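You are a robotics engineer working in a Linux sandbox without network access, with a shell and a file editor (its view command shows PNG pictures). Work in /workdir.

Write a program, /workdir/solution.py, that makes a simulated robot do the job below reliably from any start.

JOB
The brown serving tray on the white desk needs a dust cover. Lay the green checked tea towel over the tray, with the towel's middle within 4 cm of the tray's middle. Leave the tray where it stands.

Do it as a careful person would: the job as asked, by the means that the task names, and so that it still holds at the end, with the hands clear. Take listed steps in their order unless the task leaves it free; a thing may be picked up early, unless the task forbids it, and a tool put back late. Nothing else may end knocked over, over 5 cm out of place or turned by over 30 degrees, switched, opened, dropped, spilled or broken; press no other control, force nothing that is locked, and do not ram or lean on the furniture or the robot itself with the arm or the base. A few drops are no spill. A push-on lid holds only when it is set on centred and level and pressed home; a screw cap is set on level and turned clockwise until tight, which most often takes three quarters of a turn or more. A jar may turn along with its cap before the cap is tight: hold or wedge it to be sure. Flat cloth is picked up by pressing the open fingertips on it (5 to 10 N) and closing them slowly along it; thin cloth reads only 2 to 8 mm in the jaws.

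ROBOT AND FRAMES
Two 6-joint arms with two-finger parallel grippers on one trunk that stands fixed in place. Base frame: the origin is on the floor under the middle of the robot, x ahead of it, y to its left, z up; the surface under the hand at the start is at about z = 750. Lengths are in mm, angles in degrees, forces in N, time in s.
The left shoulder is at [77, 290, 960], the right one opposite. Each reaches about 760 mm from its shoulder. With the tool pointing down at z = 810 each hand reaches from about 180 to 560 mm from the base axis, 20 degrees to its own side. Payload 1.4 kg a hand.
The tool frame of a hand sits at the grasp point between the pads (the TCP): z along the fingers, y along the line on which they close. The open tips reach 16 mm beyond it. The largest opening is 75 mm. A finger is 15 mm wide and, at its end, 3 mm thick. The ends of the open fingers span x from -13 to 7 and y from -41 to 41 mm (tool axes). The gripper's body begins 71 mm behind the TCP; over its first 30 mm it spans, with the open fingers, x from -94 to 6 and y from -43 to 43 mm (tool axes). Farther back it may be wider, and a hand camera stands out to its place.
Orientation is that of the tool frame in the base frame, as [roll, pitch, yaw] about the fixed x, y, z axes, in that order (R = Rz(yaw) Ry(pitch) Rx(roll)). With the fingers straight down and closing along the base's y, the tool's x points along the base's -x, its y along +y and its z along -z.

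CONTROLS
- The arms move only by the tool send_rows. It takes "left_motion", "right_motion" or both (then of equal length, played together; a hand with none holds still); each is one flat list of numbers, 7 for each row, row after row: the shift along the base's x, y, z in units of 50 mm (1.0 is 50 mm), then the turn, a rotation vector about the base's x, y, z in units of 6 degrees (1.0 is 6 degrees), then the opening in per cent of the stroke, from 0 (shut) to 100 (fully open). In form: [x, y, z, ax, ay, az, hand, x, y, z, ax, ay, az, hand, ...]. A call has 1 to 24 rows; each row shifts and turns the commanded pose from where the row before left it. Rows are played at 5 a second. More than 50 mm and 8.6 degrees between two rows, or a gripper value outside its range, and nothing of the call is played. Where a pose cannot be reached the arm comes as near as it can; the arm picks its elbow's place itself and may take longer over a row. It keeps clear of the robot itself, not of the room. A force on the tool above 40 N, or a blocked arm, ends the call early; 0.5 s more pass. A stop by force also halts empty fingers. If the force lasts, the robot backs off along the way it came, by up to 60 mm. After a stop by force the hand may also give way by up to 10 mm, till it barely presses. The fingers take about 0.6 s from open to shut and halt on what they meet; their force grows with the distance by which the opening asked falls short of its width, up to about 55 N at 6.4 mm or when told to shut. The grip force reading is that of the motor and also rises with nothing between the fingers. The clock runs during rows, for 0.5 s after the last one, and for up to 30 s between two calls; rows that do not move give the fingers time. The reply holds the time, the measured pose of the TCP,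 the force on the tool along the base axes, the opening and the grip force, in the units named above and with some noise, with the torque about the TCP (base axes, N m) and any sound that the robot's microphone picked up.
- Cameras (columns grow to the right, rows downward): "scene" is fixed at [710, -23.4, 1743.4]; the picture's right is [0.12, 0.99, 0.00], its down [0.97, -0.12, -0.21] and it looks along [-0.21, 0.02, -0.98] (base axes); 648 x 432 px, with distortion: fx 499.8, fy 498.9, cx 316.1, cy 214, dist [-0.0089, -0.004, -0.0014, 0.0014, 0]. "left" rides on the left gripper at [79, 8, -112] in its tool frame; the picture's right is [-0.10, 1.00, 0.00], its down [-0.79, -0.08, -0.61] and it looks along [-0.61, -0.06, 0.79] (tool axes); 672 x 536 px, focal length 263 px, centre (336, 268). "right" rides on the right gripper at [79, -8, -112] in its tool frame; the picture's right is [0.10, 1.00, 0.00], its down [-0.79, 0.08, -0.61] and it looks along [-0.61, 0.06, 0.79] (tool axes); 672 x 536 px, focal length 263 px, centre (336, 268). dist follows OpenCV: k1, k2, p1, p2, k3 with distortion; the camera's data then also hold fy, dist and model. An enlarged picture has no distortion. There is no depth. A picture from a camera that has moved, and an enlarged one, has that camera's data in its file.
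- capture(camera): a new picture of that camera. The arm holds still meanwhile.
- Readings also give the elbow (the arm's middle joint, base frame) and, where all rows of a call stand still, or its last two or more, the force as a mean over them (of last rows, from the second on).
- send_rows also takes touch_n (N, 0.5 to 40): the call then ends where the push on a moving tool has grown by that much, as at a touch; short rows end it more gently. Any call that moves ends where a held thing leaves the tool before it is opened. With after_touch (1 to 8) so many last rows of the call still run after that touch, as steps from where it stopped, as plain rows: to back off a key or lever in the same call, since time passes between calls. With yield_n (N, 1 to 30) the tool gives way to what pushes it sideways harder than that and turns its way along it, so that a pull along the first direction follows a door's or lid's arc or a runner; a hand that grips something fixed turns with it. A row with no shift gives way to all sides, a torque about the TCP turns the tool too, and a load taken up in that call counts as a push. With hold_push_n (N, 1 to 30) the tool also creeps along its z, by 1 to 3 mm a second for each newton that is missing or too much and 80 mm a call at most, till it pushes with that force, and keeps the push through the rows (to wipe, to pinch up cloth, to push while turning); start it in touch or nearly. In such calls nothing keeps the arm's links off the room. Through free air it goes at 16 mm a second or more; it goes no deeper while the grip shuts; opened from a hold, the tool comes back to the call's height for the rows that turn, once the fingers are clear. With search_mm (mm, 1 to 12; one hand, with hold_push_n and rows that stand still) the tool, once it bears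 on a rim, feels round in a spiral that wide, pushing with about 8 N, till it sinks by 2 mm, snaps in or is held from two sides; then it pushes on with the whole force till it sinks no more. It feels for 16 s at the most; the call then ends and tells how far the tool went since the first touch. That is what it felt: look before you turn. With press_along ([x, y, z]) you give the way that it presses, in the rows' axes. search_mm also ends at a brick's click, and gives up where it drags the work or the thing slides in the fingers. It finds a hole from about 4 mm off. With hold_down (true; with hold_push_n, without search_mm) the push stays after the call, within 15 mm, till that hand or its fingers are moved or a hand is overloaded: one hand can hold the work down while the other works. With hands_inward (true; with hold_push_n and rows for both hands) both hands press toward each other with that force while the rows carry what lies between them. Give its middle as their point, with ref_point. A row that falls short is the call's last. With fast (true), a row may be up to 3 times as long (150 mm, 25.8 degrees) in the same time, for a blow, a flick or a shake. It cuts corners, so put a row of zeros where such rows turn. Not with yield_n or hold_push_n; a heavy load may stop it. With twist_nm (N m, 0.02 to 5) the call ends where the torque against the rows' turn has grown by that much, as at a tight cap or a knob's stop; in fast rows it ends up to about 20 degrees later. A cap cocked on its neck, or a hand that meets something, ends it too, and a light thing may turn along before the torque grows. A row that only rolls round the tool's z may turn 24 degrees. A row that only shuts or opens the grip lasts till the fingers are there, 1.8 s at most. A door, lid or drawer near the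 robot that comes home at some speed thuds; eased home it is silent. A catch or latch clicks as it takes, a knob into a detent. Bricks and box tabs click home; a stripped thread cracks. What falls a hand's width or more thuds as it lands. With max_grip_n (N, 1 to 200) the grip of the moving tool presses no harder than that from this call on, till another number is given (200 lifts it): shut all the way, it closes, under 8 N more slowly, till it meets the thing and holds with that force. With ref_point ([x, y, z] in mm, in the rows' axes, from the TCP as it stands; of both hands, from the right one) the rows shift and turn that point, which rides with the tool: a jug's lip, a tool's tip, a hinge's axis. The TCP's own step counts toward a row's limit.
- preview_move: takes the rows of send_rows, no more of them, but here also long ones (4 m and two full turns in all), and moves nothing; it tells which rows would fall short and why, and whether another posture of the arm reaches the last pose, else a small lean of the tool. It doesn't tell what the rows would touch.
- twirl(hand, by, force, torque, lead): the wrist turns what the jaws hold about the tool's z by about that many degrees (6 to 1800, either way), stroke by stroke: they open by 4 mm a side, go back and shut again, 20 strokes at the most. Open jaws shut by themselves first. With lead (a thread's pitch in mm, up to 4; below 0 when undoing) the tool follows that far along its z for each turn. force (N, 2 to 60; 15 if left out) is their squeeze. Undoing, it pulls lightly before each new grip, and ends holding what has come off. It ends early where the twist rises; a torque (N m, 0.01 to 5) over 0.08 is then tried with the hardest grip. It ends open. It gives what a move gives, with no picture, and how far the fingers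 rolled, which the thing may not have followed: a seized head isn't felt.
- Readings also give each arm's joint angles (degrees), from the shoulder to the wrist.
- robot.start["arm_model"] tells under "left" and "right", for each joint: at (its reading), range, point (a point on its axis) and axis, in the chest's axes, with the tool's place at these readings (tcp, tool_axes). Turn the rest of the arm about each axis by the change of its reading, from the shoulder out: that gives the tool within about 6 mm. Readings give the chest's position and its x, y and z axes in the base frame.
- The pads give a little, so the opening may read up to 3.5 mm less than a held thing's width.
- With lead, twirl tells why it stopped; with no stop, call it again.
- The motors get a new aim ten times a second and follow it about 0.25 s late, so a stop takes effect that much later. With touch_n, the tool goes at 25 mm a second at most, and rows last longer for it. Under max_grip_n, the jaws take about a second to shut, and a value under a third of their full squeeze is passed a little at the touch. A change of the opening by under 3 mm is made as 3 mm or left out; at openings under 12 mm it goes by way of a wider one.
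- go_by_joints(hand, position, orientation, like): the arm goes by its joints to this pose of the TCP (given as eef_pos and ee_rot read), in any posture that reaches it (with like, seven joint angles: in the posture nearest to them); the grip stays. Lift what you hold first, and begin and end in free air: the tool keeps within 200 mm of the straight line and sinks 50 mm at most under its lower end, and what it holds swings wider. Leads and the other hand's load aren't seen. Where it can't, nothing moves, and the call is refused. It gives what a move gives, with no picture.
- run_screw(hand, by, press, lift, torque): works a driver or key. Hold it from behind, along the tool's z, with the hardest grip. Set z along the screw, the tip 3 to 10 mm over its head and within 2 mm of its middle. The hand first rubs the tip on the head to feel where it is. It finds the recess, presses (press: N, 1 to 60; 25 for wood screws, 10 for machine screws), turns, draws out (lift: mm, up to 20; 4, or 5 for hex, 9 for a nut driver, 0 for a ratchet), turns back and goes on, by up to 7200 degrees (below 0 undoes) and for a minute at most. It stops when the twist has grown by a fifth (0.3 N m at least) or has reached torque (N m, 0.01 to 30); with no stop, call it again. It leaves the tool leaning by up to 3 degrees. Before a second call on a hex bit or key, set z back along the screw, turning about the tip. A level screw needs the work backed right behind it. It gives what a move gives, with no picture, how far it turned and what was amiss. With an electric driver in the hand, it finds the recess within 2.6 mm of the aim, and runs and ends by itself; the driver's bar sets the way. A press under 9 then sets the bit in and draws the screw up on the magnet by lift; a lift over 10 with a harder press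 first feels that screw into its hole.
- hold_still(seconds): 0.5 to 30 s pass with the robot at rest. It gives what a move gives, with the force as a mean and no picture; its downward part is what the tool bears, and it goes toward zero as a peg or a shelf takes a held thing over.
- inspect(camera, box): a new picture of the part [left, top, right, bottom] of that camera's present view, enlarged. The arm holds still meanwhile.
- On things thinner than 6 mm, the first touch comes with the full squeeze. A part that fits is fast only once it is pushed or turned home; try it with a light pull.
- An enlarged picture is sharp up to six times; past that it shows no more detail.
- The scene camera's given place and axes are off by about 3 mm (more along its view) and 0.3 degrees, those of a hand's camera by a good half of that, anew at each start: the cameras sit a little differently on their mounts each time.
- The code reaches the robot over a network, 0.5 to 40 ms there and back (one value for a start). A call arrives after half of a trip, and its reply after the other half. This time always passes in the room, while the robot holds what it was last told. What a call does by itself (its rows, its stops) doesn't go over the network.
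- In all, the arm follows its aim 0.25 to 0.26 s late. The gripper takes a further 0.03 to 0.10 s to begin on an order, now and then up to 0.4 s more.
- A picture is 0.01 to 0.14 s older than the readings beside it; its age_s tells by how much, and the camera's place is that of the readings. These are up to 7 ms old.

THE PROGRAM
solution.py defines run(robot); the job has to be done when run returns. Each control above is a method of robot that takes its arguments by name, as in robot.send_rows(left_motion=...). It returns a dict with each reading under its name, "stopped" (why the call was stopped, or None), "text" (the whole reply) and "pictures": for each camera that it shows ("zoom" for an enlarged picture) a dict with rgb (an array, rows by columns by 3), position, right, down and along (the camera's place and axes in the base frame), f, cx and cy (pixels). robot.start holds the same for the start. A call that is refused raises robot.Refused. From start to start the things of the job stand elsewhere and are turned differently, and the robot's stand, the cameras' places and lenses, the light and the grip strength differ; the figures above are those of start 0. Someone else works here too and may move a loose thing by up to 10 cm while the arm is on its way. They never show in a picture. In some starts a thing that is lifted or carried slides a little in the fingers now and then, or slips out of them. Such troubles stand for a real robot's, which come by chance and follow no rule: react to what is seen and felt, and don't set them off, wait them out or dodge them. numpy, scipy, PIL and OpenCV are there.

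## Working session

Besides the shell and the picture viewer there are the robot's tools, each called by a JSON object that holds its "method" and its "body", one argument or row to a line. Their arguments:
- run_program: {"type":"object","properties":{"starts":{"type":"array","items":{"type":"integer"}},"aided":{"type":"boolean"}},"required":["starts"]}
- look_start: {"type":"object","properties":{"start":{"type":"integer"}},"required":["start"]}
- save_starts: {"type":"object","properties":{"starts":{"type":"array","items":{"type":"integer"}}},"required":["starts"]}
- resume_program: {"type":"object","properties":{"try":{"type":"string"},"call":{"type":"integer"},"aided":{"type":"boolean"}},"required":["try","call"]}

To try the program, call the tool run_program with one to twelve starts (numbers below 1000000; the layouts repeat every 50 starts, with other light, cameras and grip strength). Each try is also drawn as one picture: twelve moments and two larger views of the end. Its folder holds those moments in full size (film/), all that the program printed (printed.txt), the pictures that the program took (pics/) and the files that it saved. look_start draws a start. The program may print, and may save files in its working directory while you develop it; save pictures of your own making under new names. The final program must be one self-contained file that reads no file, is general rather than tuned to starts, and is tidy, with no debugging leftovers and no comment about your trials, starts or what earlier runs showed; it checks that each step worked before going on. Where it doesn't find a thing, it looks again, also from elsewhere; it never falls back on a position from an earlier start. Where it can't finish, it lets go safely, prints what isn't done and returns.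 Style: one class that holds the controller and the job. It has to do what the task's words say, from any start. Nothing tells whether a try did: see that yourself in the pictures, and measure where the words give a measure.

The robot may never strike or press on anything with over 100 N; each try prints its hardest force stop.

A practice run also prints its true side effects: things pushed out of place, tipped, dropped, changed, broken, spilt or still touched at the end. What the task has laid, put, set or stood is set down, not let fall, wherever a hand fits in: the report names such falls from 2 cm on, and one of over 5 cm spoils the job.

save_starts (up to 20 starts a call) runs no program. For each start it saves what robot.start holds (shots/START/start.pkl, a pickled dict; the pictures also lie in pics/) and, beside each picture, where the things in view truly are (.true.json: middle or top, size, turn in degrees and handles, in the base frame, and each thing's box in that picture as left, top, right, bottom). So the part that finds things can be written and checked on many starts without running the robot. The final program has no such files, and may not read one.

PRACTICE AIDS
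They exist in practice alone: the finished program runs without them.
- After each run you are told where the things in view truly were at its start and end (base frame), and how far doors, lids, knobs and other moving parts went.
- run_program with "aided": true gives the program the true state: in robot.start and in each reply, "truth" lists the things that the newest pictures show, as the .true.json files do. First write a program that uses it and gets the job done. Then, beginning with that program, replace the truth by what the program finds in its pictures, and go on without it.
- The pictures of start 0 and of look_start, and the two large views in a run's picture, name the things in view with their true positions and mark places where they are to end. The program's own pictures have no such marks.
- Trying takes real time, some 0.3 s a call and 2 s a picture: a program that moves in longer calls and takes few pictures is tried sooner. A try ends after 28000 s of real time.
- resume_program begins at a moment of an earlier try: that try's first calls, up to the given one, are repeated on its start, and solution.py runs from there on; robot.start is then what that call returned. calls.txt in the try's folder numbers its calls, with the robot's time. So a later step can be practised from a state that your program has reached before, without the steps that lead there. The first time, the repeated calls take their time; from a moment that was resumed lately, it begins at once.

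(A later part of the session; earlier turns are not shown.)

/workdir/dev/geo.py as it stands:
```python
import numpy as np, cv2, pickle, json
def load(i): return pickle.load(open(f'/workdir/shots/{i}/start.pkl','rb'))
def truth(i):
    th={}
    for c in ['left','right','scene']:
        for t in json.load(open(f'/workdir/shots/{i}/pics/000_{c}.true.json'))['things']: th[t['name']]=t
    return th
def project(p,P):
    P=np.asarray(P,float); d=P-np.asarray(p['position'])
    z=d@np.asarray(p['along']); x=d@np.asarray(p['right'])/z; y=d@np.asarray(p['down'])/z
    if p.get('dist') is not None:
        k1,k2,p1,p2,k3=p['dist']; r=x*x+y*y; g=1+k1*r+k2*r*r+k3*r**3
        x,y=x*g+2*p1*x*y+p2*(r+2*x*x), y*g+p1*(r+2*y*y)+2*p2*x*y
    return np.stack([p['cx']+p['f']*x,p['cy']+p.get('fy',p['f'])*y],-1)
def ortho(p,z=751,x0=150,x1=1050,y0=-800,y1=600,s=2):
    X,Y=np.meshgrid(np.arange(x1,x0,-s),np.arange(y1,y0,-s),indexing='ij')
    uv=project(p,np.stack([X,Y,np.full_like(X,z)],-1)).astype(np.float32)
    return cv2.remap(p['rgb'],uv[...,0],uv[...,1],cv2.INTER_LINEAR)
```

```bash
cd /workdir && ls && ls dev && wc -l dev/job.py dev/dbg.py && sed -n 1,330p dev/job.py
```

```text
dev
pics
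runs
shots
solution.py
start0
stats.py
base.py
base2.py
chroma.py
core.py
dbg.py
e1.py
e10.py
e2.py
e3.py
e4.py
e5.py
e6.py
e7.py
e8.py
e9.py
ed.py
fin.py
geo.py
hv.py
job.py
job_v1.py
job_v2.py
mont.py
o.py
plan0.py
rep.py
res.sh
t_plan.py
t_see.py
tab.py
wall.py
x1.py
  739 dev/job.py
   57 dev/dbg.py
  796 total
"""Lay a tea towel over a serving tray.

Both hands pinch up two neighbouring corners of the towel, let it hang flat between
them and lower it along a slope, so that it unrolls over the tray.
Lengths are in mm and angles in degrees, in the base frame.
"""
import math
from collections import namedtuple

import cv2
import numpy as np
from numpy.linalg import norm
from scipy.spatial.transform import Rotation

HANDS = ("left", "right")
SIDE = {"left": 1, "right": -1}
OTHER = {"left": "right", "right": "left"}
BASE = {"left": np.array([60.0, 300.0]), "right": np.array([60.0, -300.0])}  # first joints' axes
SHOULDER_Z, UPPER_ARM, FOREARM = 960.0, 264.0, 252.0
PINCH_REACH, ARM_GAP = 605.0, 175.0

DESK_Z, RIM_Z, RELEASE_Z = 750.0, 772.0, 810.0
TOWEL_SIZE = (418.0, 296.0)
TRAY_SIZE, TRAY_ROUNDING = (300.0, 210.0), 45.0

STROKE, FINGERTIP = 75.0, (4.0, 0.0, 16.0)
PINCH_OPENING = 70  # per cent of the stroke
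MARGIN = 8.0        # between an open fingertip and the edge of the cloth
HELD_WIDTH = 0.9    # jaws that read less than this are empty

CELL = 2.5          # the desk is mapped in square cells of this size
GRID = np.stack(np.meshgrid(np.arange(100, 1000, CELL), np.arange(-800, 700, CELL), indexing="ij"), -1)
UNSEEN, BARE, PALE, GREEN, BROWN, VIVID = range(6)

Fit = namedtuple("Fit", "place angle match seen")
Corner = namedtuple("Corner", "place inward")  # inward: heading of its bisector
Plan = namedtuple("Plan", "score way width length heading start end slack tow middle")


class Trouble(Exception):
    """A step did not work."""


def ray(angle):
    return np.array([math.cos(math.radians(angle)), math.sin(math.radians(angle))])


def heading(vector):
    return math.degrees(math.atan2(vector[1], vector[0]))


def wrap(angle, period=360):
    return (angle + period / 2) % period - period / 2


def change(before, after):
    """The shift and the rotation vector that lead from one pose to another."""
    return after[0] - before[0], (after[1] * before[1].inv()).as_rotvec(degrees=True)


def lean(attitude):
    """The angle between the fingers and straight down."""
    return math.degrees(math.acos(np.clip(-attitude.as_matrix()[2, 2], -1, 1)))


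def bearing(hand, point):
    return heading(point[:2] - BASE[hand])


def radius(hand, points):
    return norm(np.asarray(points)[..., :2] - BASE[hand], axis=-1)


def carry_reach(z):
    """How far from its first joint a level hand reaches at a height."""
    return np.interp(z, [810, 960, 1070, 1180], [745, 760, 742, 695])


def hang_height(length):
    """The height of the hands at which the towel hangs clear of all on the desk."""
    return DESK_Z + length + 8


def segment_distance(points, a, b):
    share = np.clip(np.sum((points - a) * (b - a), -1) / np.sum((b - a) ** 2, -1), 0, 1)
    return norm(a + share[..., None] * (b - a) - points, axis=-1)


def arm_gap(left, right):
    """How near, seen from above, each hand comes to the other arm."""
    return np.minimum(segment_distance(left, BASE["right"], right), segment_distance(right, BASE["left"], left))


def box_distance(u, v, size, rounding=0.0):
    """Signed distance from a rectangle with rounded corners, in its own axes."""
    du, dv = abs(u) - size[0] / 2 + rounding, abs(v) - size[1] / 2 + rounding
    return np.hypot(np.maximum(du, 0), np.maximum(dv, 0)) + np.minimum(np.maximum(du, dv), 0) - rounding


def morph(mask, operation, size):
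    cells = int(size / CELL) | 1
    disc = cv2.getStructuringElement(cv2.MORPH_ELLIPSE, (cells, cells))
    return cv2.morphologyEx(mask.astype(np.uint8), operation, disc) > 0


class TowelOverTray:
    def __init__(self, robot):
        self.robot = robot
        self.state = dict(robot.start)
        self.opening = {hand: 100 for hand in HANDS}
        self.holding = {}  # hand: how far in from the corner it holds the edge
        self.twists = {}   # hand: its yaw against the heading of the towel it carries
        self.views = []
        self.tray = None
        self.wall = None
        self.clutter = np.zeros((0, 2))

    # ------------------------------------------------------------ arm geometry

    @staticmethod
    def strain(hand, point, attitude):
        """Above zero where the pose stretches or folds the arm too far."""
        x_axis, _, z_axis = attitude.as_matrix().T
        wrist = point - 44 * x_axis - 166.3 * z_axis
        pitch = math.atan2(z_axis[:2] @ ray(bearing(hand, wrist)), z_axis[2]) % (2 * math.pi)
        out = radius(hand, wrist) - 20 - 74 * math.sin(pitch)
        up = wrist[2] - SHOULDER_Z - 74 * math.cos(pitch)
        stretch = math.hypot(out, up)
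        elbow = math.acos(np.clip((stretch ** 2 - UPPER_ARM ** 2 - FOREARM ** 2) / (2 * UPPER_ARM * FOREARM), -1, 1))
        shoulder = math.atan2(out, up) - math.atan2(FOREARM * math.sin(elbow), UPPER_ARM + FOREARM * math.cos(elbow))
        bend = math.degrees(pitch - shoulder - elbow) - 13.75
        return max(stretch - 503, 215 - stretch, abs(bend) - 83)

    def pose(self, hand, place, z, tilt, roll=0.0, skew=0.0, most=90):
        """A pose whose fingers lean outward by the reachable tilt nearest to the one asked.

        roll turns the tool about its fingers; skew turns it about the vertical.
        """
        point = np.array([*place, z], float)
        tried = []
        for angle in sorted(range(-20, int(most) + 1, 2), key=lambda t: abs(t - tilt)):
            attitude = Rotation.from_euler("ZYZ", [bearing(hand, point) + skew, 180 - angle, -roll], degrees=True)
            tried.append((self.strain(hand, point, attitude), attitude))
            if tried[-1][0] <= 0:
                break
        return point, min(tried, key=lambda t: t[0])[1]

    def where(self, hand):
        return (np.array(self.state[hand + "_eef_pos"], float),
                Rotation.from_euler("xyz", self.state[hand + "_ee_rot"], degrees=True))

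    def fingertips(self, hand):
        point, attitude = self.where(hand)
        return point + attitude.apply(FINGERTIP)

    # ------------------------------------------------------------------ motion

    def send(self, rows, **options):
        motions = {hand + "_motion": np.ravel(r).astype(float).tolist() for hand, r in rows.items()}
        reply = self.robot.send_rows(**motions, **options)
        self.state.update(reply)
        return reply

    def waypoints(self, stages, step):
        """The poses of the hands, row by row, on straight ways through the stages."""
        path = [{hand: self.where(hand) for hand in stages[0]}]
        for stage in stages:
            start = path[-1]
            changes = {hand: change(start[hand], stage[hand]) for hand in stage}
            count = max(1, *(math.ceil(max(norm(s) / step, norm(t) / 7)) for s, t in changes.values()))
            path += [{hand: (start[hand][0] + share * s, Rotation.from_rotvec(share * t, degrees=True) * start[hand][1])
                      for hand, (s, t) in changes.items()} for share in np.arange(1, count + 1) / count]
        return path

    def miss(self, poses):
        return max(norm(self.where(hand)[0] - point) for hand, (point, _) in poses.items())

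    def move(self, *stages, step=40):
        """Take the hands through stages of {hand: pose}; returns the waypoints that they did not get to."""
        path = self.waypoints(stages, step)
        while len(path) > 1:
            part, held = path[:25], self.all_held()
            rows = {hand: [] for hand in path[0]}
            for before, after in zip(part, part[1:]):
                for hand in rows:
                    shift, turn = change(before[hand], after[hand])
                    rows[hand].append([*(shift / 50), *(turn / 6), self.opening[hand]])
            reply = self.send(rows)
            if reply["stopped"] or "out of reach" in reply["text"] or held != self.all_held():
                reached = np.argmin([self.miss(poses) for poses in part])
                return path[min(reached + 2, len(path) - 1):]
            path = path[len(part) - 1:]
        return []

    def go(self, *stages, step=40):
        """Move, going on after a row that fell short, and make sure that the hands have arrived."""
        goal = stages[-1]
        for _ in range(4):
            stages = self.move(*stages, step=step)
            if not self.all_held():
                raise Trouble("the towel slipped out of the fingers")
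            if self.miss(goal) < (15 if stages else 35):
                return
            stages = stages or [goal]
        if self.miss(goal) > 35:
            raise Trouble("an arm did not get where it was sent")

    def all_held(self):
        return all(self.state[hand + "_width"] > HELD_WIDTH for hand in self.holding)

    def park(self, *hands):
        self.move({hand: self.pose(hand, (230, SIDE[hand] * 430), 1000, 10) for hand in hands})

    # ------------------------------------------------------------------ seeing

    @staticmethod
    def project(picture, points):
        """Pixels of points in a picture; those behind the camera land outside it."""
        offset = points - np.asarray(picture["position"])
        depth = offset @ np.asarray(picture["along"])
        x, y = (offset @ np.asarray(picture[axis]) / np.maximum(depth, 1) for axis in ("right", "down"))
        outside = (depth <= 1) | (np.hypot(x, y) > 2)
        if picture.get("dist") is not None:
            k1, k2, p1, p2, k3 = picture["dist"]
            r = x * x + y * y
            gain = 1 + k1 * r + k2 * r ** 2 + k3 * r ** 3
            x, y = x * gain + 2 * p1 * x * y + p2 * (r + 2 * x * x), y * gain + p1 * (r + 2 * y * y) + 2 * p2 * x * y
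        pixels = np.stack([picture["cx"] + picture["f"] * x, picture["cy"] + picture.get("fy", picture["f"]) * y], -1)
        pixels[outside] = -100
        return pixels.astype(np.float32)

    def from_above(self, picture, image, z, outside=0.0):
        """An image redrawn on the desk's grid, true for things at height z."""
        pixels = self.project(picture, np.dstack([GRID, np.full(GRID.shape[:2], z)]))
        return cv2.remap(image, pixels, None, cv2.INTER_NEAREST, borderValue=(outside,) * 4)

    def arm_mask(self, picture):
        """The pixels of the scene picture that the arms may hide."""
        mask = np.zeros(picture["rgb"].shape[:2], np.uint8)
        for hand in HANDS:
            point, attitude = self.where(hand)
            wrist = point + attitude.apply([-44, 0, -166])
            joints = np.array([[*BASE[hand], SHOULDER_Z], self.state[hand + "_elbow"], wrist + [0, 0, 50]])
            for a, b in zip(joints, joints[1:]):
                for centre in np.linspace(a, b, 12):
                    size = 50 * picture["f"] / norm(centre - picture["position"])
                    pixel = self.project(picture, centre[None])[0]
                    cv2.circle(mask, (int(pixel[0]), int(pixel[1])), int(size), 1, -1)
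        return mask > 0

    def classify(self, picture, camera):
        """Label each pixel by its colour relative to the white desk."""
        level = np.log(cv2.GaussianBlur(picture["rgb"].astype(np.float32), (0, 0), 0.8) + 2)
        colour = np.dstack([level[..., 1] - level[..., 0], level[..., 1] - level[..., 2], level.mean(-1)])
        sample = self.from_above(picture, colour, DESK_Z, np.nan)[80:260, 120:500].reshape(-1, 3)
        sample = sample[np.isfinite(sample[:, 0])]
        labels = np.full(colour.shape[:2], UNSEEN, np.uint8)
        if len(sample) < 500:
            return labels
        sample = sample[sample[:, 2] >= np.median(sample[:, 2])]
        white = np.median(sample[abs(sample[:, 1] - np.percentile(sample[:, 1], 25)) < 0.04], axis=0)
        greener, yellower, lighter = np.moveaxis(colour - white, -1, 0)
        labels[lighter > -0.9] = BARE
        labels[(yellower > 0.07) & (lighter > -0.75)] = PALE
        labels[(greener > 0.06) & (yellower > 0.11) & (lighter > -1.5)] = GREEN
        labels[(greener > 0.3) | (yellower > 0.45)] = VIVID
        labels[(greener < -0.08) & (yellower > 0.05) & (lighter > -2)] = BROWN
        if camera == "scene":
            labels[self.arm_mask(picture)] = UNSEEN
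        return labels

    def look(self, camera="scene"):
        """A scene picture replaces the earlier views; a hand's picture adds to them."""
        picture = self.robot.capture(camera=camera)["pictures"][camera]
        view = (picture, self.classify(picture, camera))
        self.views = [view] if camera == "scene" else self.views + [view]

    def look_with(self, hand, place):
        """Look at a place from close by, with the camera of a free hand."""
        reach = np.clip(radius(hand, place) - 170, 230, 400)
        spot = BASE[hand] + reach * ray(np.clip(bearing(hand, place) + 15 * SIDE[hand], -45, 45))
        self.move({hand: self.pose(hand, spot, 960, 0)})
        self.look(hand)
        self.park(hand)

    def desk_map(self, z):
        cells = np.full(GRID.shape[:2], UNSEEN, np.uint8)
        for picture, labels in self.views:
            cells = np.where(cells == UNSEEN, self.from_above(picture, labels, z), cells)
        return cells

    def sponge_map(self, z):
        return morph(self.desk_map(z) == VIVID, cv2.MORPH_OPEN, 30)

    def towel_map(self, z=DESK_Z + 2):
        """1 on the towel, -1 off it and 0 where it isn't known."""
        cells = self.desk_map(z)
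        green = (cells == GREEN) | (cells == VIVID)
        sponge = morph(self.sponge_map(z), cv2.MORPH_DILATE, 25)
        stripes = morph(green & ~sponge, cv2.MORPH_OPEN, 5)
        cloth = (green | (cells == PALE)) & morph(stripes, cv2.MORPH_DILATE, 70) & ~sponge
        cloth = morph(morph(cloth, cv2.MORPH_CLOSE, 15), cv2.MORPH_OPEN, 12)
        count, parts, stats, _ = cv2.connectedComponentsWithStats(cloth.astype(np.uint8))
        cloth &= stats[parts, cv2.CC_STAT_AREA] * CELL ** 2 > 2000
        return np.where(cloth, 1, np.where(cells == UNSEEN, 0, -1)).astype(np.float32)

    def tray_map(self):
        """1 on the tray, -1 off it and 0 where it isn't known or lies under the towel."""
        cells = self.desk_map(RIM_Z - 2)
        hidden = (cells == UNSEEN) | (self.towel_map(RIM_Z - 2) > 0)
        return np.where(cells == BROWN, 1, np.where(hidden, 0, -1)).astype(np.float32)

    @staticmethod
    def fit(evidence, shape, size, angles, near=None, within=0.0):
        """The place and angle at which a shape agrees best with a map.

        shape(u, v) is 1 inside, -1 just outside and 0 elsewhere; size bounds its radius.
        """
        half = int(size / CELL)
        x, y = np.mgrid[-half:half + 1, -half:half + 1] * CELL
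        allowed = np.ones(evidence.shape, bool) if near is None else norm(GRID - near, axis=-1) <= within
        rows, columns = np.nonzero(allowed)
        if not len(rows):
            return Fit(near, 0.0, 0.0, 0.0)
        top, bottom, left, right = rows.min(), rows.max() + 1, columns.min(), columns.max() + 1
        window = np.pad(evidence, half)[top:bottom + 2 * half, left:right + 2 * half]
        best = None
        for angle in angles:
            c, s = ray(angle)
            template = shape(x * c + y * s, y * c - x * s).astype(np.float32)
```

```bash
cd /workdir && sed -n 330,740p dev/job.py
```

```text
            template = shape(x * c + y * s, y * c - x * s).astype(np.float32)
            score = cv2.matchTemplate(window, template, cv2.TM_CCORR)
            score[~allowed[top:bottom, left:right]] = -np.inf
            i, j = np.unravel_index(score.argmax(), score.shape)
            if best is None or score[i, j] > best[0]:
                best = (score[i, j], i, j, angle, template)
        score, i, j, angle, template = best
        seen = np.sum(abs(template * window[i:i + 2 * half + 1, j:j + 2 * half + 1]))
        return Fit(GRID[top + i, left + j], float(angle), score / max(seen, 1), seen / abs(template).sum())

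    def fit_box(self, evidence, size, rounding=0.0):
        def shape(u, v):
            distance = box_distance(u, v, size, rounding)
            return np.clip(-distance / CELL, -1, 1) * (distance < 20)

        bound = norm(size) / 2 + 25
        rough = self.fit(evidence, shape, bound, range(-90, 90, 6))
        return self.fit(evidence, shape, bound, rough.angle + np.arange(-5, 5.5), rough.place, 25)

    def fit_corner(self, guess, within=45, z=DESK_Z + 2, seen=0.9):
        """The towel's corner near a guess, or None where none shows."""
        def shape(u, v):
            return np.clip((u - abs(v)) / CELL, -1, 1) * (np.hypot(u - 25, v) < 55)

        found = self.fit(self.towel_map(z), shape, 80, guess.inward + np.arange(-40, 41, 4), guess.place, within)
        return Corner(found.place, found.angle) if found.match > 0.75 and found.seen > seen else None

    def find_wall(self):
        """The x of the dark gap between desk and wall, or None where it is out of view."""
        picture = self.views[0][0]
        level = self.from_above(picture, np.log(picture["rgb"].astype(np.float32).mean(-1) + 2), DESK_Z, np.nan)
        level[morph((self.towel_map() > 0) | (self.desk_map(DESK_Z) == BROWN), cv2.MORPH_DILATE, 20)] = np.nan
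        dips = np.minimum(level[:-16], level[16:]) - level[8:-8]
        for x, dip in zip(GRID[8:-8, 0, 0], dips):
            dip = dip[np.isfinite(dip)]
            if x > self.tray.place[0] and len(dip) > 50 and np.median(dip) > 0.25:
                return x
        return None

    def find(self, name, fit, hand, place):
        """Find a thing in the scene picture; failing that, look again and from both hands."""
        for retry in (None, "scene", hand, OTHER[hand]):
            if retry == "scene":
                self.look()
            elif retry:
                self.look_with(retry, np.array(place) if retry == hand else np.array([550.0, 0.0]))
            found = fit()
            if found:
                return found
        raise Trouble(f"the {name} was not found")

    def fit_tray(self):
        found = self.fit_box(self.tray_map(), TRAY_SIZE, TRAY_ROUNDING)
        return found if found.match > 0.85 and found.seen > 0.5 else None

    def fit_towel(self):
        found = self.fit_box(self.towel_map(), TOWEL_SIZE)
        return found if found.match > 0.3 and found.seen > 0.5 else None

    def locate_corner(self, guess, hand, within=45):
        """Look for a corner anew, since the cloth may have shifted; hand is a free one."""
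        self.look()
        corner = self.fit_corner(guess, within) or self.fit_corner(guess, 130)
        if corner is None:
            self.look_with(hand, guess.place)
            corner = self.fit_corner(guess, 130)
        if corner is None:
            raise Trouble("a corner of the towel was not found")
        return corner

    # ---------------------------------------------------------------- planning

    @staticmethod
    def grip_spot(hand, corner, margin=MARGIN):
        """Where to pinch a corner so that both fingers are just on the cloth, and the tool's skew."""
        skew = np.clip(wrap(corner.inward - bearing(hand, corner.place), 180), -28, 28)
        closing = ray(bearing(hand, corner.place) + skew + 90) * STROKE * PINCH_OPENING / 200
        edges = ray(corner.inward - 45), ray(corner.inward + 45)
        return corner.place + sum(edge * (margin + abs(edge @ closing)) for edge in edges), skew

    def span(self, width):
        """How far apart the hands are when the edge between them is all but taut."""
        return width - 18 - sum(self.holding.get(hand, 45) for hand in HANDS)

    def free_run(self, ends, angle, way, width, length):
        """How long a run leads up to each end, and whether the towel would then touch the clutter."""
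        ahead, aside = way * ray(angle), ray(angle + 90)
        runs = np.arange(0, length + 41, 5)
        track = ends[:, None] - runs[:, None] * ahead
        hands = {hand: track + SIDE[hand] * self.span(width) / 2 * aside for hand in HANDS}
        limit = np.where(runs < 100, carry_reach(RELEASE_Z), carry_reach(hang_height(length)))
        free = arm_gap(hands["left"], hands["right"]) > ARM_GAP
        for hand, points in hands.items():
            reach = radius(hand, points)
            free &= (reach > 170) & (reach < limit) & (points[..., 0] > 200) & (points[..., 0] < self.wall - 45)
        run = 5.0 * (np.cumprod(free, axis=1).sum(1) - 1)
        # Cloth that is dragged takes light things along, so the run is cut short where it would meet one.
        offset = ends[:, None] - self.clutter
        in_lane = (abs(offset @ aside) < width / 2 + 10) & (offset @ ahead > -45)
        room = np.where(in_lane, offset @ ahead - 20, np.inf).min(1, initial=np.inf)
        return np.minimum(run, np.maximum(room, length - 55)), room < length - 55

    def tow_needed(self, middles, ends, angle, width, length, target):
        """How far the right hand alone should draw its corner on, where the left cannot follow."""
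        diagonal = ray(angle - heading((length, width)))
        hand = ends - self.span(width) / 2 * ray(angle + 90)
        tows = np.arange(0, 121, 10)
        places = hand[:, None] + tows[:, None] * diagonal
        free = (radius("right", places) < carry_reach(RELEASE_Z)) & (places[..., 0] < self.wall - 45)
        tow = np.minimum((target - middles) @ diagonal, 10 * (np.cumprod(free, axis=1).sum(1) - 1))
        return np.where(tow > 20, tow, 0), diagonal

    def plan_lay(self, way, width, length, drift=(0.0, 0.0)):
        """The best heading and place for laying the towel, held by an edge of this width.

        With way 1 the hands move outward as they sink, with way -1 toward the robot.
        drift is how far the towel is known to land from where it is aimed.
        """
        u, v = np.mgrid[-140:141:20, -100:101:20].reshape(2, -1)
        inside = box_distance(u, v, TRAY_SIZE, TRAY_ROUNDING) < 0
        spots = np.outer(u[inside], ray(self.tray.angle)) + np.outer(v[inside], ray(self.tray.angle + 90))
        shifts = np.mgrid[-150:51:5, -40:121:10].reshape(2, -1).T
        best = None
        for angle in range(-50, 56, 5):
            axes = np.array([ray(angle), ray(angle + 90)])
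            middles = self.tray.place + shifts @ axes
            ends = middles - drift + way * (length / 2 - 48) * axes[0]
            run, touches = self.free_run(ends, angle, way, width, length)
            tow, diagonal = self.tow_needed(middles, ends, angle, width, length, self.tray.place)
            tow *= way > 0
            along, across = (shifts + np.outer(tow, axes @ diagonal)).T
            short = np.maximum(length - 50 - run, 0)
            slack = np.clip(-along - 20, 0, 70) * (way > 0) * (tow == 0)
            near = along - length / 2 + 12 + slack + short * (way > 0)
            far = along + length / 2 - 12 - short * (way < 0)
            depth, breadth = axes @ spots.T
            margins = depth - near[:, None], far[:, None] - depth, width / 2 - 15 - abs(breadth - across[:, None])
            cover = np.prod([0.5 + 0.5 * np.tanh(m / 14) for m in margins], axis=0).mean(1)
            error = np.hypot(along + slack, across)
            score = (cover - 0.002 * error - 0.004 * np.maximum(error - 20, 0) - 0.001 * (short + slack)
                     - 0.0002 * (length - run) - 0.0004 * abs(angle - 10) - 0.03 * (touches + (tow > 0) + tow / 50))
            score[run < 100] = -np.inf
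            k = score.argmax()
            if best is None or score[k] > best.score:
                best = Plan(score[k], way, width, length, angle, ends[k] - way * run[k] * axes[0], ends[k],
                            slack[k], tow[k], middles[k] + slack[k] * axes[0])
        return best

    def choose_hold(self, towel):
        """The two corners to take, by hand, and the plan that goes with them."""
        half = np.array(TOWEL_SIZE) / 2
        corners = []
        for k, (u, v) in enumerate([(1, 1), (-1, 1), (-1, -1), (1, -1)]):
            place = towel.place + u * half[0] * ray(towel.angle) + v * half[1] * ray(towel.angle + 90)
            guess = Corner(place, towel.angle + 225 + 90 * k)
            corners.append(self.fit_corner(guess) or guess)
        options = []
        for k in range(4):
            width, length = TOWEL_SIZE if k % 2 == 0 else TOWEL_SIZE[::-1]
            for way, pair in ((-1, (corners[k], corners[(k + 1) % 4])), (1, (corners[(k + 1) % 4], corners[k]))):
                hold = dict(zip(HANDS, pair))
                spots = {hand: self.grip_spot(hand, hold[hand])[0] for hand in HANDS}
                beyond = sorted(max(radius(hand, spots[hand]) - PINCH_REACH, 0) for hand in HANDS)
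                crossed = all(bearing(hand, spots["left"]) < bearing(hand, spots["right"]) for hand in HANDS)
                if beyond[0] > 0 or beyond[1] > 200 or crossed or arm_gap(spots["left"], spots["right"]) < 50:
                    continue
                if min(self.tray_distance(spot) for spot in spots.values()) < 35:
                    continue
                plan = self.plan_lay(way, width, length)
                options.append((plan.score - 0.0002 * beyond[1], hold, plan))
        if not options or max(option[0] for option in options) == -np.inf:
            raise Trouble("no two corners of the towel are within reach")
        return max(options, key=lambda option: option[0])[1:]

    def tray_distance(self, points):
        offset = points - self.tray.place
        return box_distance(offset @ ray(self.tray.angle), offset @ ray(self.tray.angle + 90), TRAY_SIZE, TRAY_ROUNDING)

    # ---------------------------------------------------------------- handling

    def touch(self, hand, spot, skew, cant):
        """Rest the open fingertips on a spot; cant lowers the left one of them."""
        attitude = self.pose(hand, spot, DESK_Z + 14, 20, skew=skew, most=36)[1]
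        hover = self.pose(hand, spot, DESK_Z + 75, lean(attitude), skew=skew)
        attitude = Rotation.from_rotvec([*(-cant * ray(bearing(hand, spot) + skew)), 0], degrees=True) * attitude
        point = np.array([*spot, DESK_Z]) - attitude.apply(FINGERTIP)
        self.opening[hand] = PINCH_OPENING
        if norm(self.where(hand)[0] - point) > 70:
            self.go({hand: hover})
        self.go({hand: (point + [0, 0, 14], attitude)}, step=15)
        # Leaning fingers would slide outward as they are pressed down.
        back = min(lean(attitude), 20) * 0.3 * ray(bearing(hand, spot))
        self.move({hand: (point - [*back, 8], attitude)}, step=8)

    def aim(self, hand, corner, margin, cant):
        """Set the fingertips on a corner, guided by the hand's camera; returns the corner as seen from there."""
        spot, skew = self.grip_spot(hand, corner, margin)
        for tolerance in (6, 8, 12):
            self.touch(hand, spot, skew, cant)
            corner = self.corner_at_fingers(hand, corner)
            if corner is None:
                break
            miss = self.grip_spot(hand, corner, margin)[0] - self.fingertips(hand)[:2]
            if norm(miss) < tolerance:
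                return corner
            spot = spot + miss
            self.rise(hand)
            if radius(hand, spot) > PINCH_REACH + 20:
                break
        return None

    def corner_at_fingers(self, hand, guess):
        self.views = []
        self.look(hand)
        return self.fit_corner(guess, 45, self.fingertips(hand)[2] + 1, 0.5)

    def rise(self, hand):
        """Take the push off and lift the fingertips a little."""
        point, attitude = self.where(hand)
        self.move({hand: (point + [0, 0, 55], attitude)}, step=15)

    def pinch(self, hand):
        """Press the open fingers on the cloth and close them along it; true if they hold it."""
        way = np.array([*(-0.4 * ray(bearing(hand, self.where(hand)[0]))), -1])
        openings = [PINCH_OPENING] * 3 + list(np.linspace(PINCH_OPENING - 5, 20, 9))
        self.send({hand: [[0] * 6 + [opening] for opening in openings]},
                  hold_push_n=7, press_along=(way / norm(way)).tolist())
        self.opening[hand] = 0
        self.send({hand: [0] * 7})
        if self.state[hand + "_finger_force"] < 25:
            self.send({hand: [0] * 6 + [20]})
            self.send({hand: [0] * 7})
        return self.state[hand + "_width"] > HELD_WIDTH

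    def take(self, hand, corner):
        """Pinch a corner up, with more margin and a more level hand at each new attempt."""
        cant = 0.0
        for attempt in range(5):
            seen = self.aim(hand, corner, MARGIN + 3 * attempt, cant)
            if seen:
                offset = seen.place - self.fingertips(hand)[:2]
                if self.pinch(hand):
                    self.rise(hand)
                    if self.state[hand + "_width"] > HELD_WIDTH:
                        self.holding[hand] = (STROKE * PINCH_OPENING / 200 - offset @ ray(seen.inward)) / math.sqrt(2)
                        return
                elif after := self.corner_at_fingers(hand, seen):
                    # One finger alone drags the cloth toward the other, which is too high.
                    dragged = (after.place - self.fingertips(hand)[:2] - offset) @ ray(bearing(hand, seen.place) + 90)
                    cant += np.clip(dragged / 4, -4, 4)
                self.rise(hand)
            self.let_go(hand)
            corner = self.locate_corner(corner, hand)
        raise Trouble("a corner of the towel could not be pinched up")

    def draw_near(self, hand, far, near):
        """Drag the towel by the edge opposite a far corner, until the hand can reach that corner.

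        The other hand takes the near corner, at the far one's side, and keeps it.
        """
        along = (far.place - near.place) / norm(far.place - near.place)
        across = ray(2 * near.inward - heading(along))
        width = min(TOWEL_SIZE) if norm(far.place - near.place) > np.mean(TOWEL_SIZE) else max(TOWEL_SIZE)
        third = Corner(near.place + width * across, heading(along - across))
        self.take(hand, self.fit_corner(third) or third)
        self.take(OTHER[hand], self.locate_corner(near, OTHER[hand]))
        spot, pull = self.grip_spot(hand, far)[0], 0
        while radius(hand, spot - pull * along) > PINCH_REACH - 30 and min(self.where(h)[0][0] for h in HANDS) - pull * along[0] > 225:
            pull += 5
        self.go({h: self.pose(h, self.where(h)[0][:2] - pull * along, DESK_Z + 42, 0 if h == hand else 20) for h in HANDS}, step=12)
        self.let_go(hand)
        return Corner(far.place - pull * along, far.inward)

    def make_room(self, hand, other_spot, span):
        """Carry the first corner to where the other hand has room and the edge has slack."""
        point, _ = self.where(hand)
        places = point[:2] + np.mgrid[-150:151:10, -250:251:10].reshape(2, -1).T
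        pair = (places, other_spot) if hand == "left" else (other_spot, places)
        score = np.minimum(arm_gap(*pair), 200) - 0.2 * norm(places - point[:2], axis=1)
        score -= 3 * np.maximum(norm(places - other_spot, axis=1) - span + 15, 0)
        score -= 3 * np.maximum(radius(hand, places) - PINCH_REACH, 0)
        place = places[score.argmax()]
        z = min(DESK_Z + 40 + 0.4 * norm(place - point[:2]), 840)
        self.go({hand: self.pose(hand, place, z, min(lean(self.where(hand)[1]), 30))}, step=20)

    def carrying(self, hand, place, z, angle):
        """The pose of a hand that carries the towel at a heading; its roll follows the cloth as far as it may."""
        roll = np.clip(angle + self.twists[hand] - bearing(hand, place), -80, 80)
        return self.pose(hand, place, z, np.interp(z, [RELEASE_Z, 1050], [15, 40]), roll,
                         most=np.interp(z, [RELEASE_Z, 900], [78, 95]))

    def pair(self, middle, z, angle, span):
        """Both hands' poses along an edge of the towel."""
        return {hand: self.carrying(hand, middle + SIDE[hand] * span / 2 * ray(angle + 90), z, angle) for hand in HANDS}

    def edge(self):
        """The middle, heading and length of the line between the hands."""
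        left, right = (self.where(hand)[0][:2] for hand in HANDS)
        return (left + right) / 2, wrap(heading(left - right) - 90), norm(left - right)

    def hang(self, plan):
        """Raise the held edge till the towel hangs free and flat in front of the robot."""
        middle, angle, span = self.edge()
        for hand in HANDS:
            point, attitude = self.where(hand)
            yaw = heading(attitude.as_matrix()[:, 1]) - 90
            self.twists[hand] = bearing(hand, point) + wrap(yaw - bearing(hand, point)) - angle
        low = max(self.where(hand)[0][2] for hand in HANDS)
        goal = np.array([440, np.clip(middle[1], -100, 100) / 2])
        self.go(*(self.pair(middle + share * (goal - middle), np.interp(share, [0, 0.75], [low, hang_height(plan.length)]),
                            (1 - share) * angle, span + share * (self.span(plan.width) - span))
                  for share in np.linspace(0, 1, 9)[1:]), step=25)

    def carry(self, plan):
        """Carry the hanging towel to the head of the run and let it come to rest."""
        middle, angle, _ = self.edge()
        stages = [self.pair(middle + share * (plan.start - middle), hang_height(plan.length),
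                            angle + share * (plan.heading - angle), self.span(plan.width))
                  for share in np.linspace(0, 1, 6)[1:]]
        self.go(*stages, step=25)
        self.go(stages[-1])
        self.state.update(self.robot.hold_still(seconds=1.5))

    def arc(self, plan):
        """The stages that set the hem down and then swing the held edge over it, so that the cloth trails."""
        top, first, low = hang_height(plan.length), DESK_Z + plan.length - 50, RELEASE_Z + 1.5 * plan.slack
        track = [(plan.start, top)]
        for c, s in map(ray, np.linspace(0, 90, 16)):
            track.append((plan.start + s * (plan.end - plan.start), low + c * (first - low)))
        return [self.pair(place, z, plan.heading, self.span(plan.width)) for place, z in track]

    def lay(self, plan):
        self.go(*self.arc(plan), step=18)
        self.go(self.pair(plan.end, RELEASE_Z, plan.heading, self.span(plan.width)), step=10)

    def tow(self, plan, middle):
        """Draw the laid towel on along its diagonal, with the right hand alone."""
        tow, diagonal = self.tow_needed(middle[None], plan.end[None], plan.heading, plan.width, plan.length, self.tray.place)
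        place = self.where("right")[0][:2]
        self.let_go("left")
        for share, z in ((0.2, RELEASE_Z + 25), (1, RELEASE_Z + 25), (1, RELEASE_Z)):
            self.go({"right": self.carrying("right", place + share * tow[0] * diagonal, z, plan.heading)}, step=10)

    def let_go(self, *hands):
        """Open the fingers, draw them back out of the cloth and clear the view."""
        self.holding = {hand: grip for hand, grip in self.holding.items() if hand not in hands}
        self.send({hand: [[0] * 6 + [opening] for opening in (20, 35, 45, 45)] for hand in hands})
        self.opening.update({hand: 45 for hand in hands})
        back, up = {}, {}
        for hand in hands:
            point, attitude = self.where(hand)
            back[hand] = (point - 45 * attitude.as_matrix()[:, 2] + [0, 0, 30], attitude)
            reach = np.clip(radius(hand, point) - 150, 250, 450)
            up[hand] = self.pose(hand, BASE[hand] + reach * ray(bearing(hand, point) + 8 * SIDE[hand]), 980, 20)
        self.move(back, step=15)
        self.move(up)
        self.park(*hands)

    # --------------------------------------------------------------------- job

    def measure(self, plan):
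        """The towel's middle, the share of the tray that it covers and the share of it that lies open."""
        evidence = self.towel_map(RIM_Z - 8)
        box = self.fit_box(evidence, np.array(TOWEL_SIZE) - 25)
        offset = GRID - box.place
        inside = box_distance(offset @ ray(box.angle), offset @ ray(box.angle + 90), np.array(TOWEL_SIZE) - 25) < 0
        cloth = (evidence > 0) | (inside & (evidence == 0))
        # The edge that was held stays a little gathered, so more cloth lies there than shows.
        middle = GRID[cloth].mean(0) + 9 * plan.way * ray(plan.heading)
        return middle, cloth[self.tray_distance(GRID) < 0].mean(), cloth.sum() * CELL ** 2 / np.prod(TOWEL_SIZE)

    def transfer(self):
        towel = self.find("towel", self.fit_towel, "left", (550, 250))
        hold, plan = self.choose_hold(towel)
        second, first = sorted(HANDS, key=lambda hand: -radius(hand, hold[hand].place))
        if radius(second, self.grip_spot(second, hold[second])[0]) > PINCH_REACH:
            hold[second] = self.draw_near(second, hold[second], hold[first])
        else:
            self.take(first, hold[first])
        self.make_room(first, self.grip_spot(second, hold[second])[0], self.span(plan.width))
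        self.take(second, self.locate_corner(hold[second], second))
        self.hang(plan)
        self.look()
        self.tray = self.fit_tray() or self.tray
        plan = self.plan_lay(plan.way, plan.width, plan.length)
        self.carry(plan)
        self.lay(plan)
        self.look()
        middle, cover, spread = self.measure(plan)
        if plan.tow:
            self.tow(plan, middle)
        self.let_go(*self.holding)
        return plan

    def run(self):
        self.park(*HANDS)
        self.look()
        self.tray = self.find("tray", self.fit_tray, "right", (550, -250))
        self.wall = self.find_wall() or max(GRID[(self.towel_map() > 0) | (self.tray_distance(GRID) < 0), 0]) + 30
        self.look("right")
        self.clutter = GRID[::4, ::4][self.sponge_map(RIM_Z)[::4, ::4]]
        self.views.pop()
        plan = self.transfer()
        self.look()
        middle, cover, spread = self.measure(plan)
        print(f"The towel's middle is {norm(middle - self.tray.place):.0f} mm from the tray's and {cover:.0%} of the tray is covered.")


def run(robot):
    TowelOverTray(robot).run()
```

```bash
cd /workdir && cat dev/dbg.py && cat dev/res.sh && cat dev/fin.py && cat dev/ed.py && cat dev/t_plan.py
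```

```text
# ---- development logging
import sys, traceback
np.set_printoptions(suppress=True, precision=1, linewidth=200)
_log = open('log.txt', 'w')
def log(*a): print(*a, file=_log, flush=True)
class Spy:
    def __init__(s, r): s.r = r; s.start = r.start; s.truth = {t['name']: t for t in r.start.get('truth', [])}
    def __getattr__(s, n):
        def f(**k):
            r = getattr(s.r, n)(**k)
            if n == 'send_rows':
                for l in r['text'].split('\n'):
                    if not l.startswith(('left_', 'right_', 'chest', 'clock', 'left joints', 'right joints', 'stops so')) and l.strip(): log('  NOTE', l[:200], r['left_joint angles'], r['right_joint angles'])
            if n == 'capture':
                for t in r.get('truth', []) or []:
                    s.truth[t['name']] = t
                    if t['name'] == 'tea towel': log('   towel', np.array(t['centre'], int).tolist(), np.array(t['own_corners'], int).tolist(), 'open', t['lies_open'])
            return r
        return f
class Dbg(TowelOverTray):
    def show(s, tag, h, goal=None):
        L = s.state; p, R = s.where(h)
        log(f"{tag} t={L['clock']} {h[0]} {p.round()} {'' if goal is None else 'err=%s' % (p-goal[0]).round()} F={np.round(L[h+'_wrist_force'])} w={L[h+'_width']} gf={L[h+'_finger_force']} tilt={lean(R):.0f} J7={L[h+'_joint angles'][6]:.0f}")
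    def move(s, *st, **k):
        r = super().move(*st, **k); f = sys._getframe(1)
        if f.f_code.co_name == 'go': f = f.f_back
        for h in st[-1]: s.show(' ' + f.f_code.co_name, h, st[-1][h])
        return r
    def send(s, rows, **k):
        r = super().send(rows, **k)
        if k:
            for h in rows: s.show('PRESS', h)
        return r
    def plan_lay(s, *a):
        p = super().plan_lay(*a); log('plan', round(p.score, 3), p.way, p.width, 'n', p.heading, p.start.round(), p.end.round(), 'run', round(norm(p.start - p.end)), 'slack', p.slack, 'tow', round(p.tow), 'off', (p.middle - s.tray.place).round(), 'clutter', len(s.clutter) and (s.clutter.min(0), s.clutter.max(0))); s.last_plan = p; return p
    def locate_corner(s, g, *a):
        c = super().locate_corner(g, *a); t = s.robot.truth.get('tea towel')
        log('corner', c.place, round(c.inward), 'guess', g.place.round(), round(g.inward), '' if not t else 'off %d' % min(norm(np.array(t['own_corners'])[:, :2] - c.place, axis=1))); return c
    def fit_corner(s, g, within=45, z=DESK_Z + 2, seen=0.9):
        c = super().fit_corner(g, within, z, seen)
        if sys._getframe(1).f_code.co_name == 'corner_at_fingers':
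            L = sys._getframe(1).f_locals; h = L['hand']
            log('  handview', h, None if c is None else f"{c.place} {c.inward:.0f} guess {g.place} {g.inward:.0f} miss {(s.grip_spot(h, c)[0] - s.fingertips(h)[:2]).round(1)} z {z:.0f}")
        return c
    def pinch(s, h):
        r = super().pinch(h); s.show('SHUT', h); return r
    def measure(s, p):
        m, c, o = super().measure(p); t = s.robot.truth; x = ''; e = m - s.tray.place
        if t:
            te = np.array(t['tea towel']['centre'][:2]) - t['tray']['top'][:2]; d = te - (p.middle - s.tray.place)
            x = f"true {te.round()} |{norm(te):.0f}| open {t['tea towel']['lies_open']} al/ac {(d@ray(p.heading))*p.way:.0f},{(d@ray(p.heading+90)):.0f}"
        log('HELD' if s.holding else 'RESULT', 'seen', e.round(), f"cov {c:.2f} spr {o:.2f}", x, f"{'SL'[int(p.width > 300)]}{p.way} n{p.heading} run{norm(p.end-p.start):.0f} sl{p.slack:.0f} tow{p.tow:.0f}"); return m, c, o
def run(robot):
    try: globals().get("X", Dbg)(Spy(robot)).run()
    except Trouble as e: log('TROUBLE', e)
# usage: res.sh RUN [notes] -> one block per start
for d in $(ls -d /workdir/runs/$1_start* | sort -t t -k3 -V); do echo "${d##*start}: $(grep -c PRESS $d/log.txt)p $(grep -c handview $d/log.txt)v $(grep -c ^HELD $d/log.txt)L $(grep -E '^(RESULT|TROUBLE)' $d/log.txt | tr '\n' ';' | sed 's/RESULT //g')"; [ -n "$H" ] && grep ^HELD $d/log.txt | cut -c1-120; grep -E "NOTE" $d/log.txt | sed 's/ hand out of reach, approached as far as the arm can//' | cut -c1-130 | head -${2:-3}; done
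# final scene pictures of a run, cropped round the tray: fin.py RUN cols [index]
import sys,glob,json,cv2,numpy as np,re
sys.path.insert(0,'/workdir/dev'); from geo import truth
run=sys.argv[1]; cols=int(sys.argv[2]); idx=[int(i) for i in sys.argv[3].split(',')] if len(sys.argv)>3 else [-1]
ims=[]; W=1600//cols
for d in sorted(glob.glob(f'/workdir/runs/{run}_start*'),key=lambda s:int(s.split('start')[1])):
  n=int(d.split('start')[1]); T=np.array(truth(n%50)['tray']['top'][:2])
  for i in idx:
    f=sorted(glob.glob(d+'/pics/*scene.png'))[i]; j=json.load(open(f[:-3]+'json')); im=cv2.imread(f)
    g=np.linspace(-290,290,W); X,Y=np.meshgrid(T[0]-g,T[1]-g,indexing='ij'); P=np.dstack([X,Y,np.full(X.shape,765.)])-j['position']
    dep=P@np.array(j['along']); u=j['cx']+j['f']*(P@np.array(j['right']))/dep; v=j['cy']+j.get('fy',j['f'])*(P@np.array(j['down']))/dep
    o=cv2.remap(im,u.astype('f4'),v.astype('f4'),cv2.INTER_CUBIC); o=cv2.convertScaleAbs(o,alpha=190/max(np.percentile(o,90),1))
    cv2.putText(o,str(n),(4,18),0,.6,(0,0,255),2); cv2.drawMarker(o,(W//2,W//2),(0,0,255),0,10); ims.append(o)
while len(ims)%cols: ims.append(np.zeros_like(ims[0]))
cv2.imwrite('/workdir/pics/m.png',np.vstack([np.hstack(ims[i:i+cols]) for i in range(0,len(ims),cols)]))
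class Ed:
    def __init__(s,f='/workdir/dev/job.py'): s.f=f; s.s=open(f).read()
    def rep(s,a,b):
        assert a in s.s,a
        s.s=s.s.replace(a,b)
    def between(s,a,b,new):
        i=s.s.index(a); j=s.s.index(b,i); s.s=s.s[:i]+new+s.s[j:]
    def save(s): open(s.f,'w').write(s.s); compile(s.s,s.f,'exec')
import sys,time; sys.path.insert(0,'dev')
from geo import load,truth
from job import *
class R: pass
for i in range(50):
    r=R(); r.start=load(i); t=truth(i); j=TowelOverTray(r); t0=time.time()
    j.tray=Fit(np.array(t['tray']['top'][:2]),t['tray']['yaw'],1,1); c=np.array(t['tea towel']['centre'][:2]); j.wall=c[0]+305
    j.fit_corner=lambda *a:None
    h,p=j.choose_hold(Fit(c,3.,1,1))
    C=p.middle
    print(i,j.tray.place,round(wrap(j.tray.angle,180)),'SL'[int(p.width>300)],p.way,'n',p.heading,'sc %.2f'%p.score,'off',(C-j.tray.place).round(),'run',round(norm(p.end-p.start)),p.slack,round(p.tow),end=' | ' if i%2==0 else '\n')
print(time.time()-t0)
```

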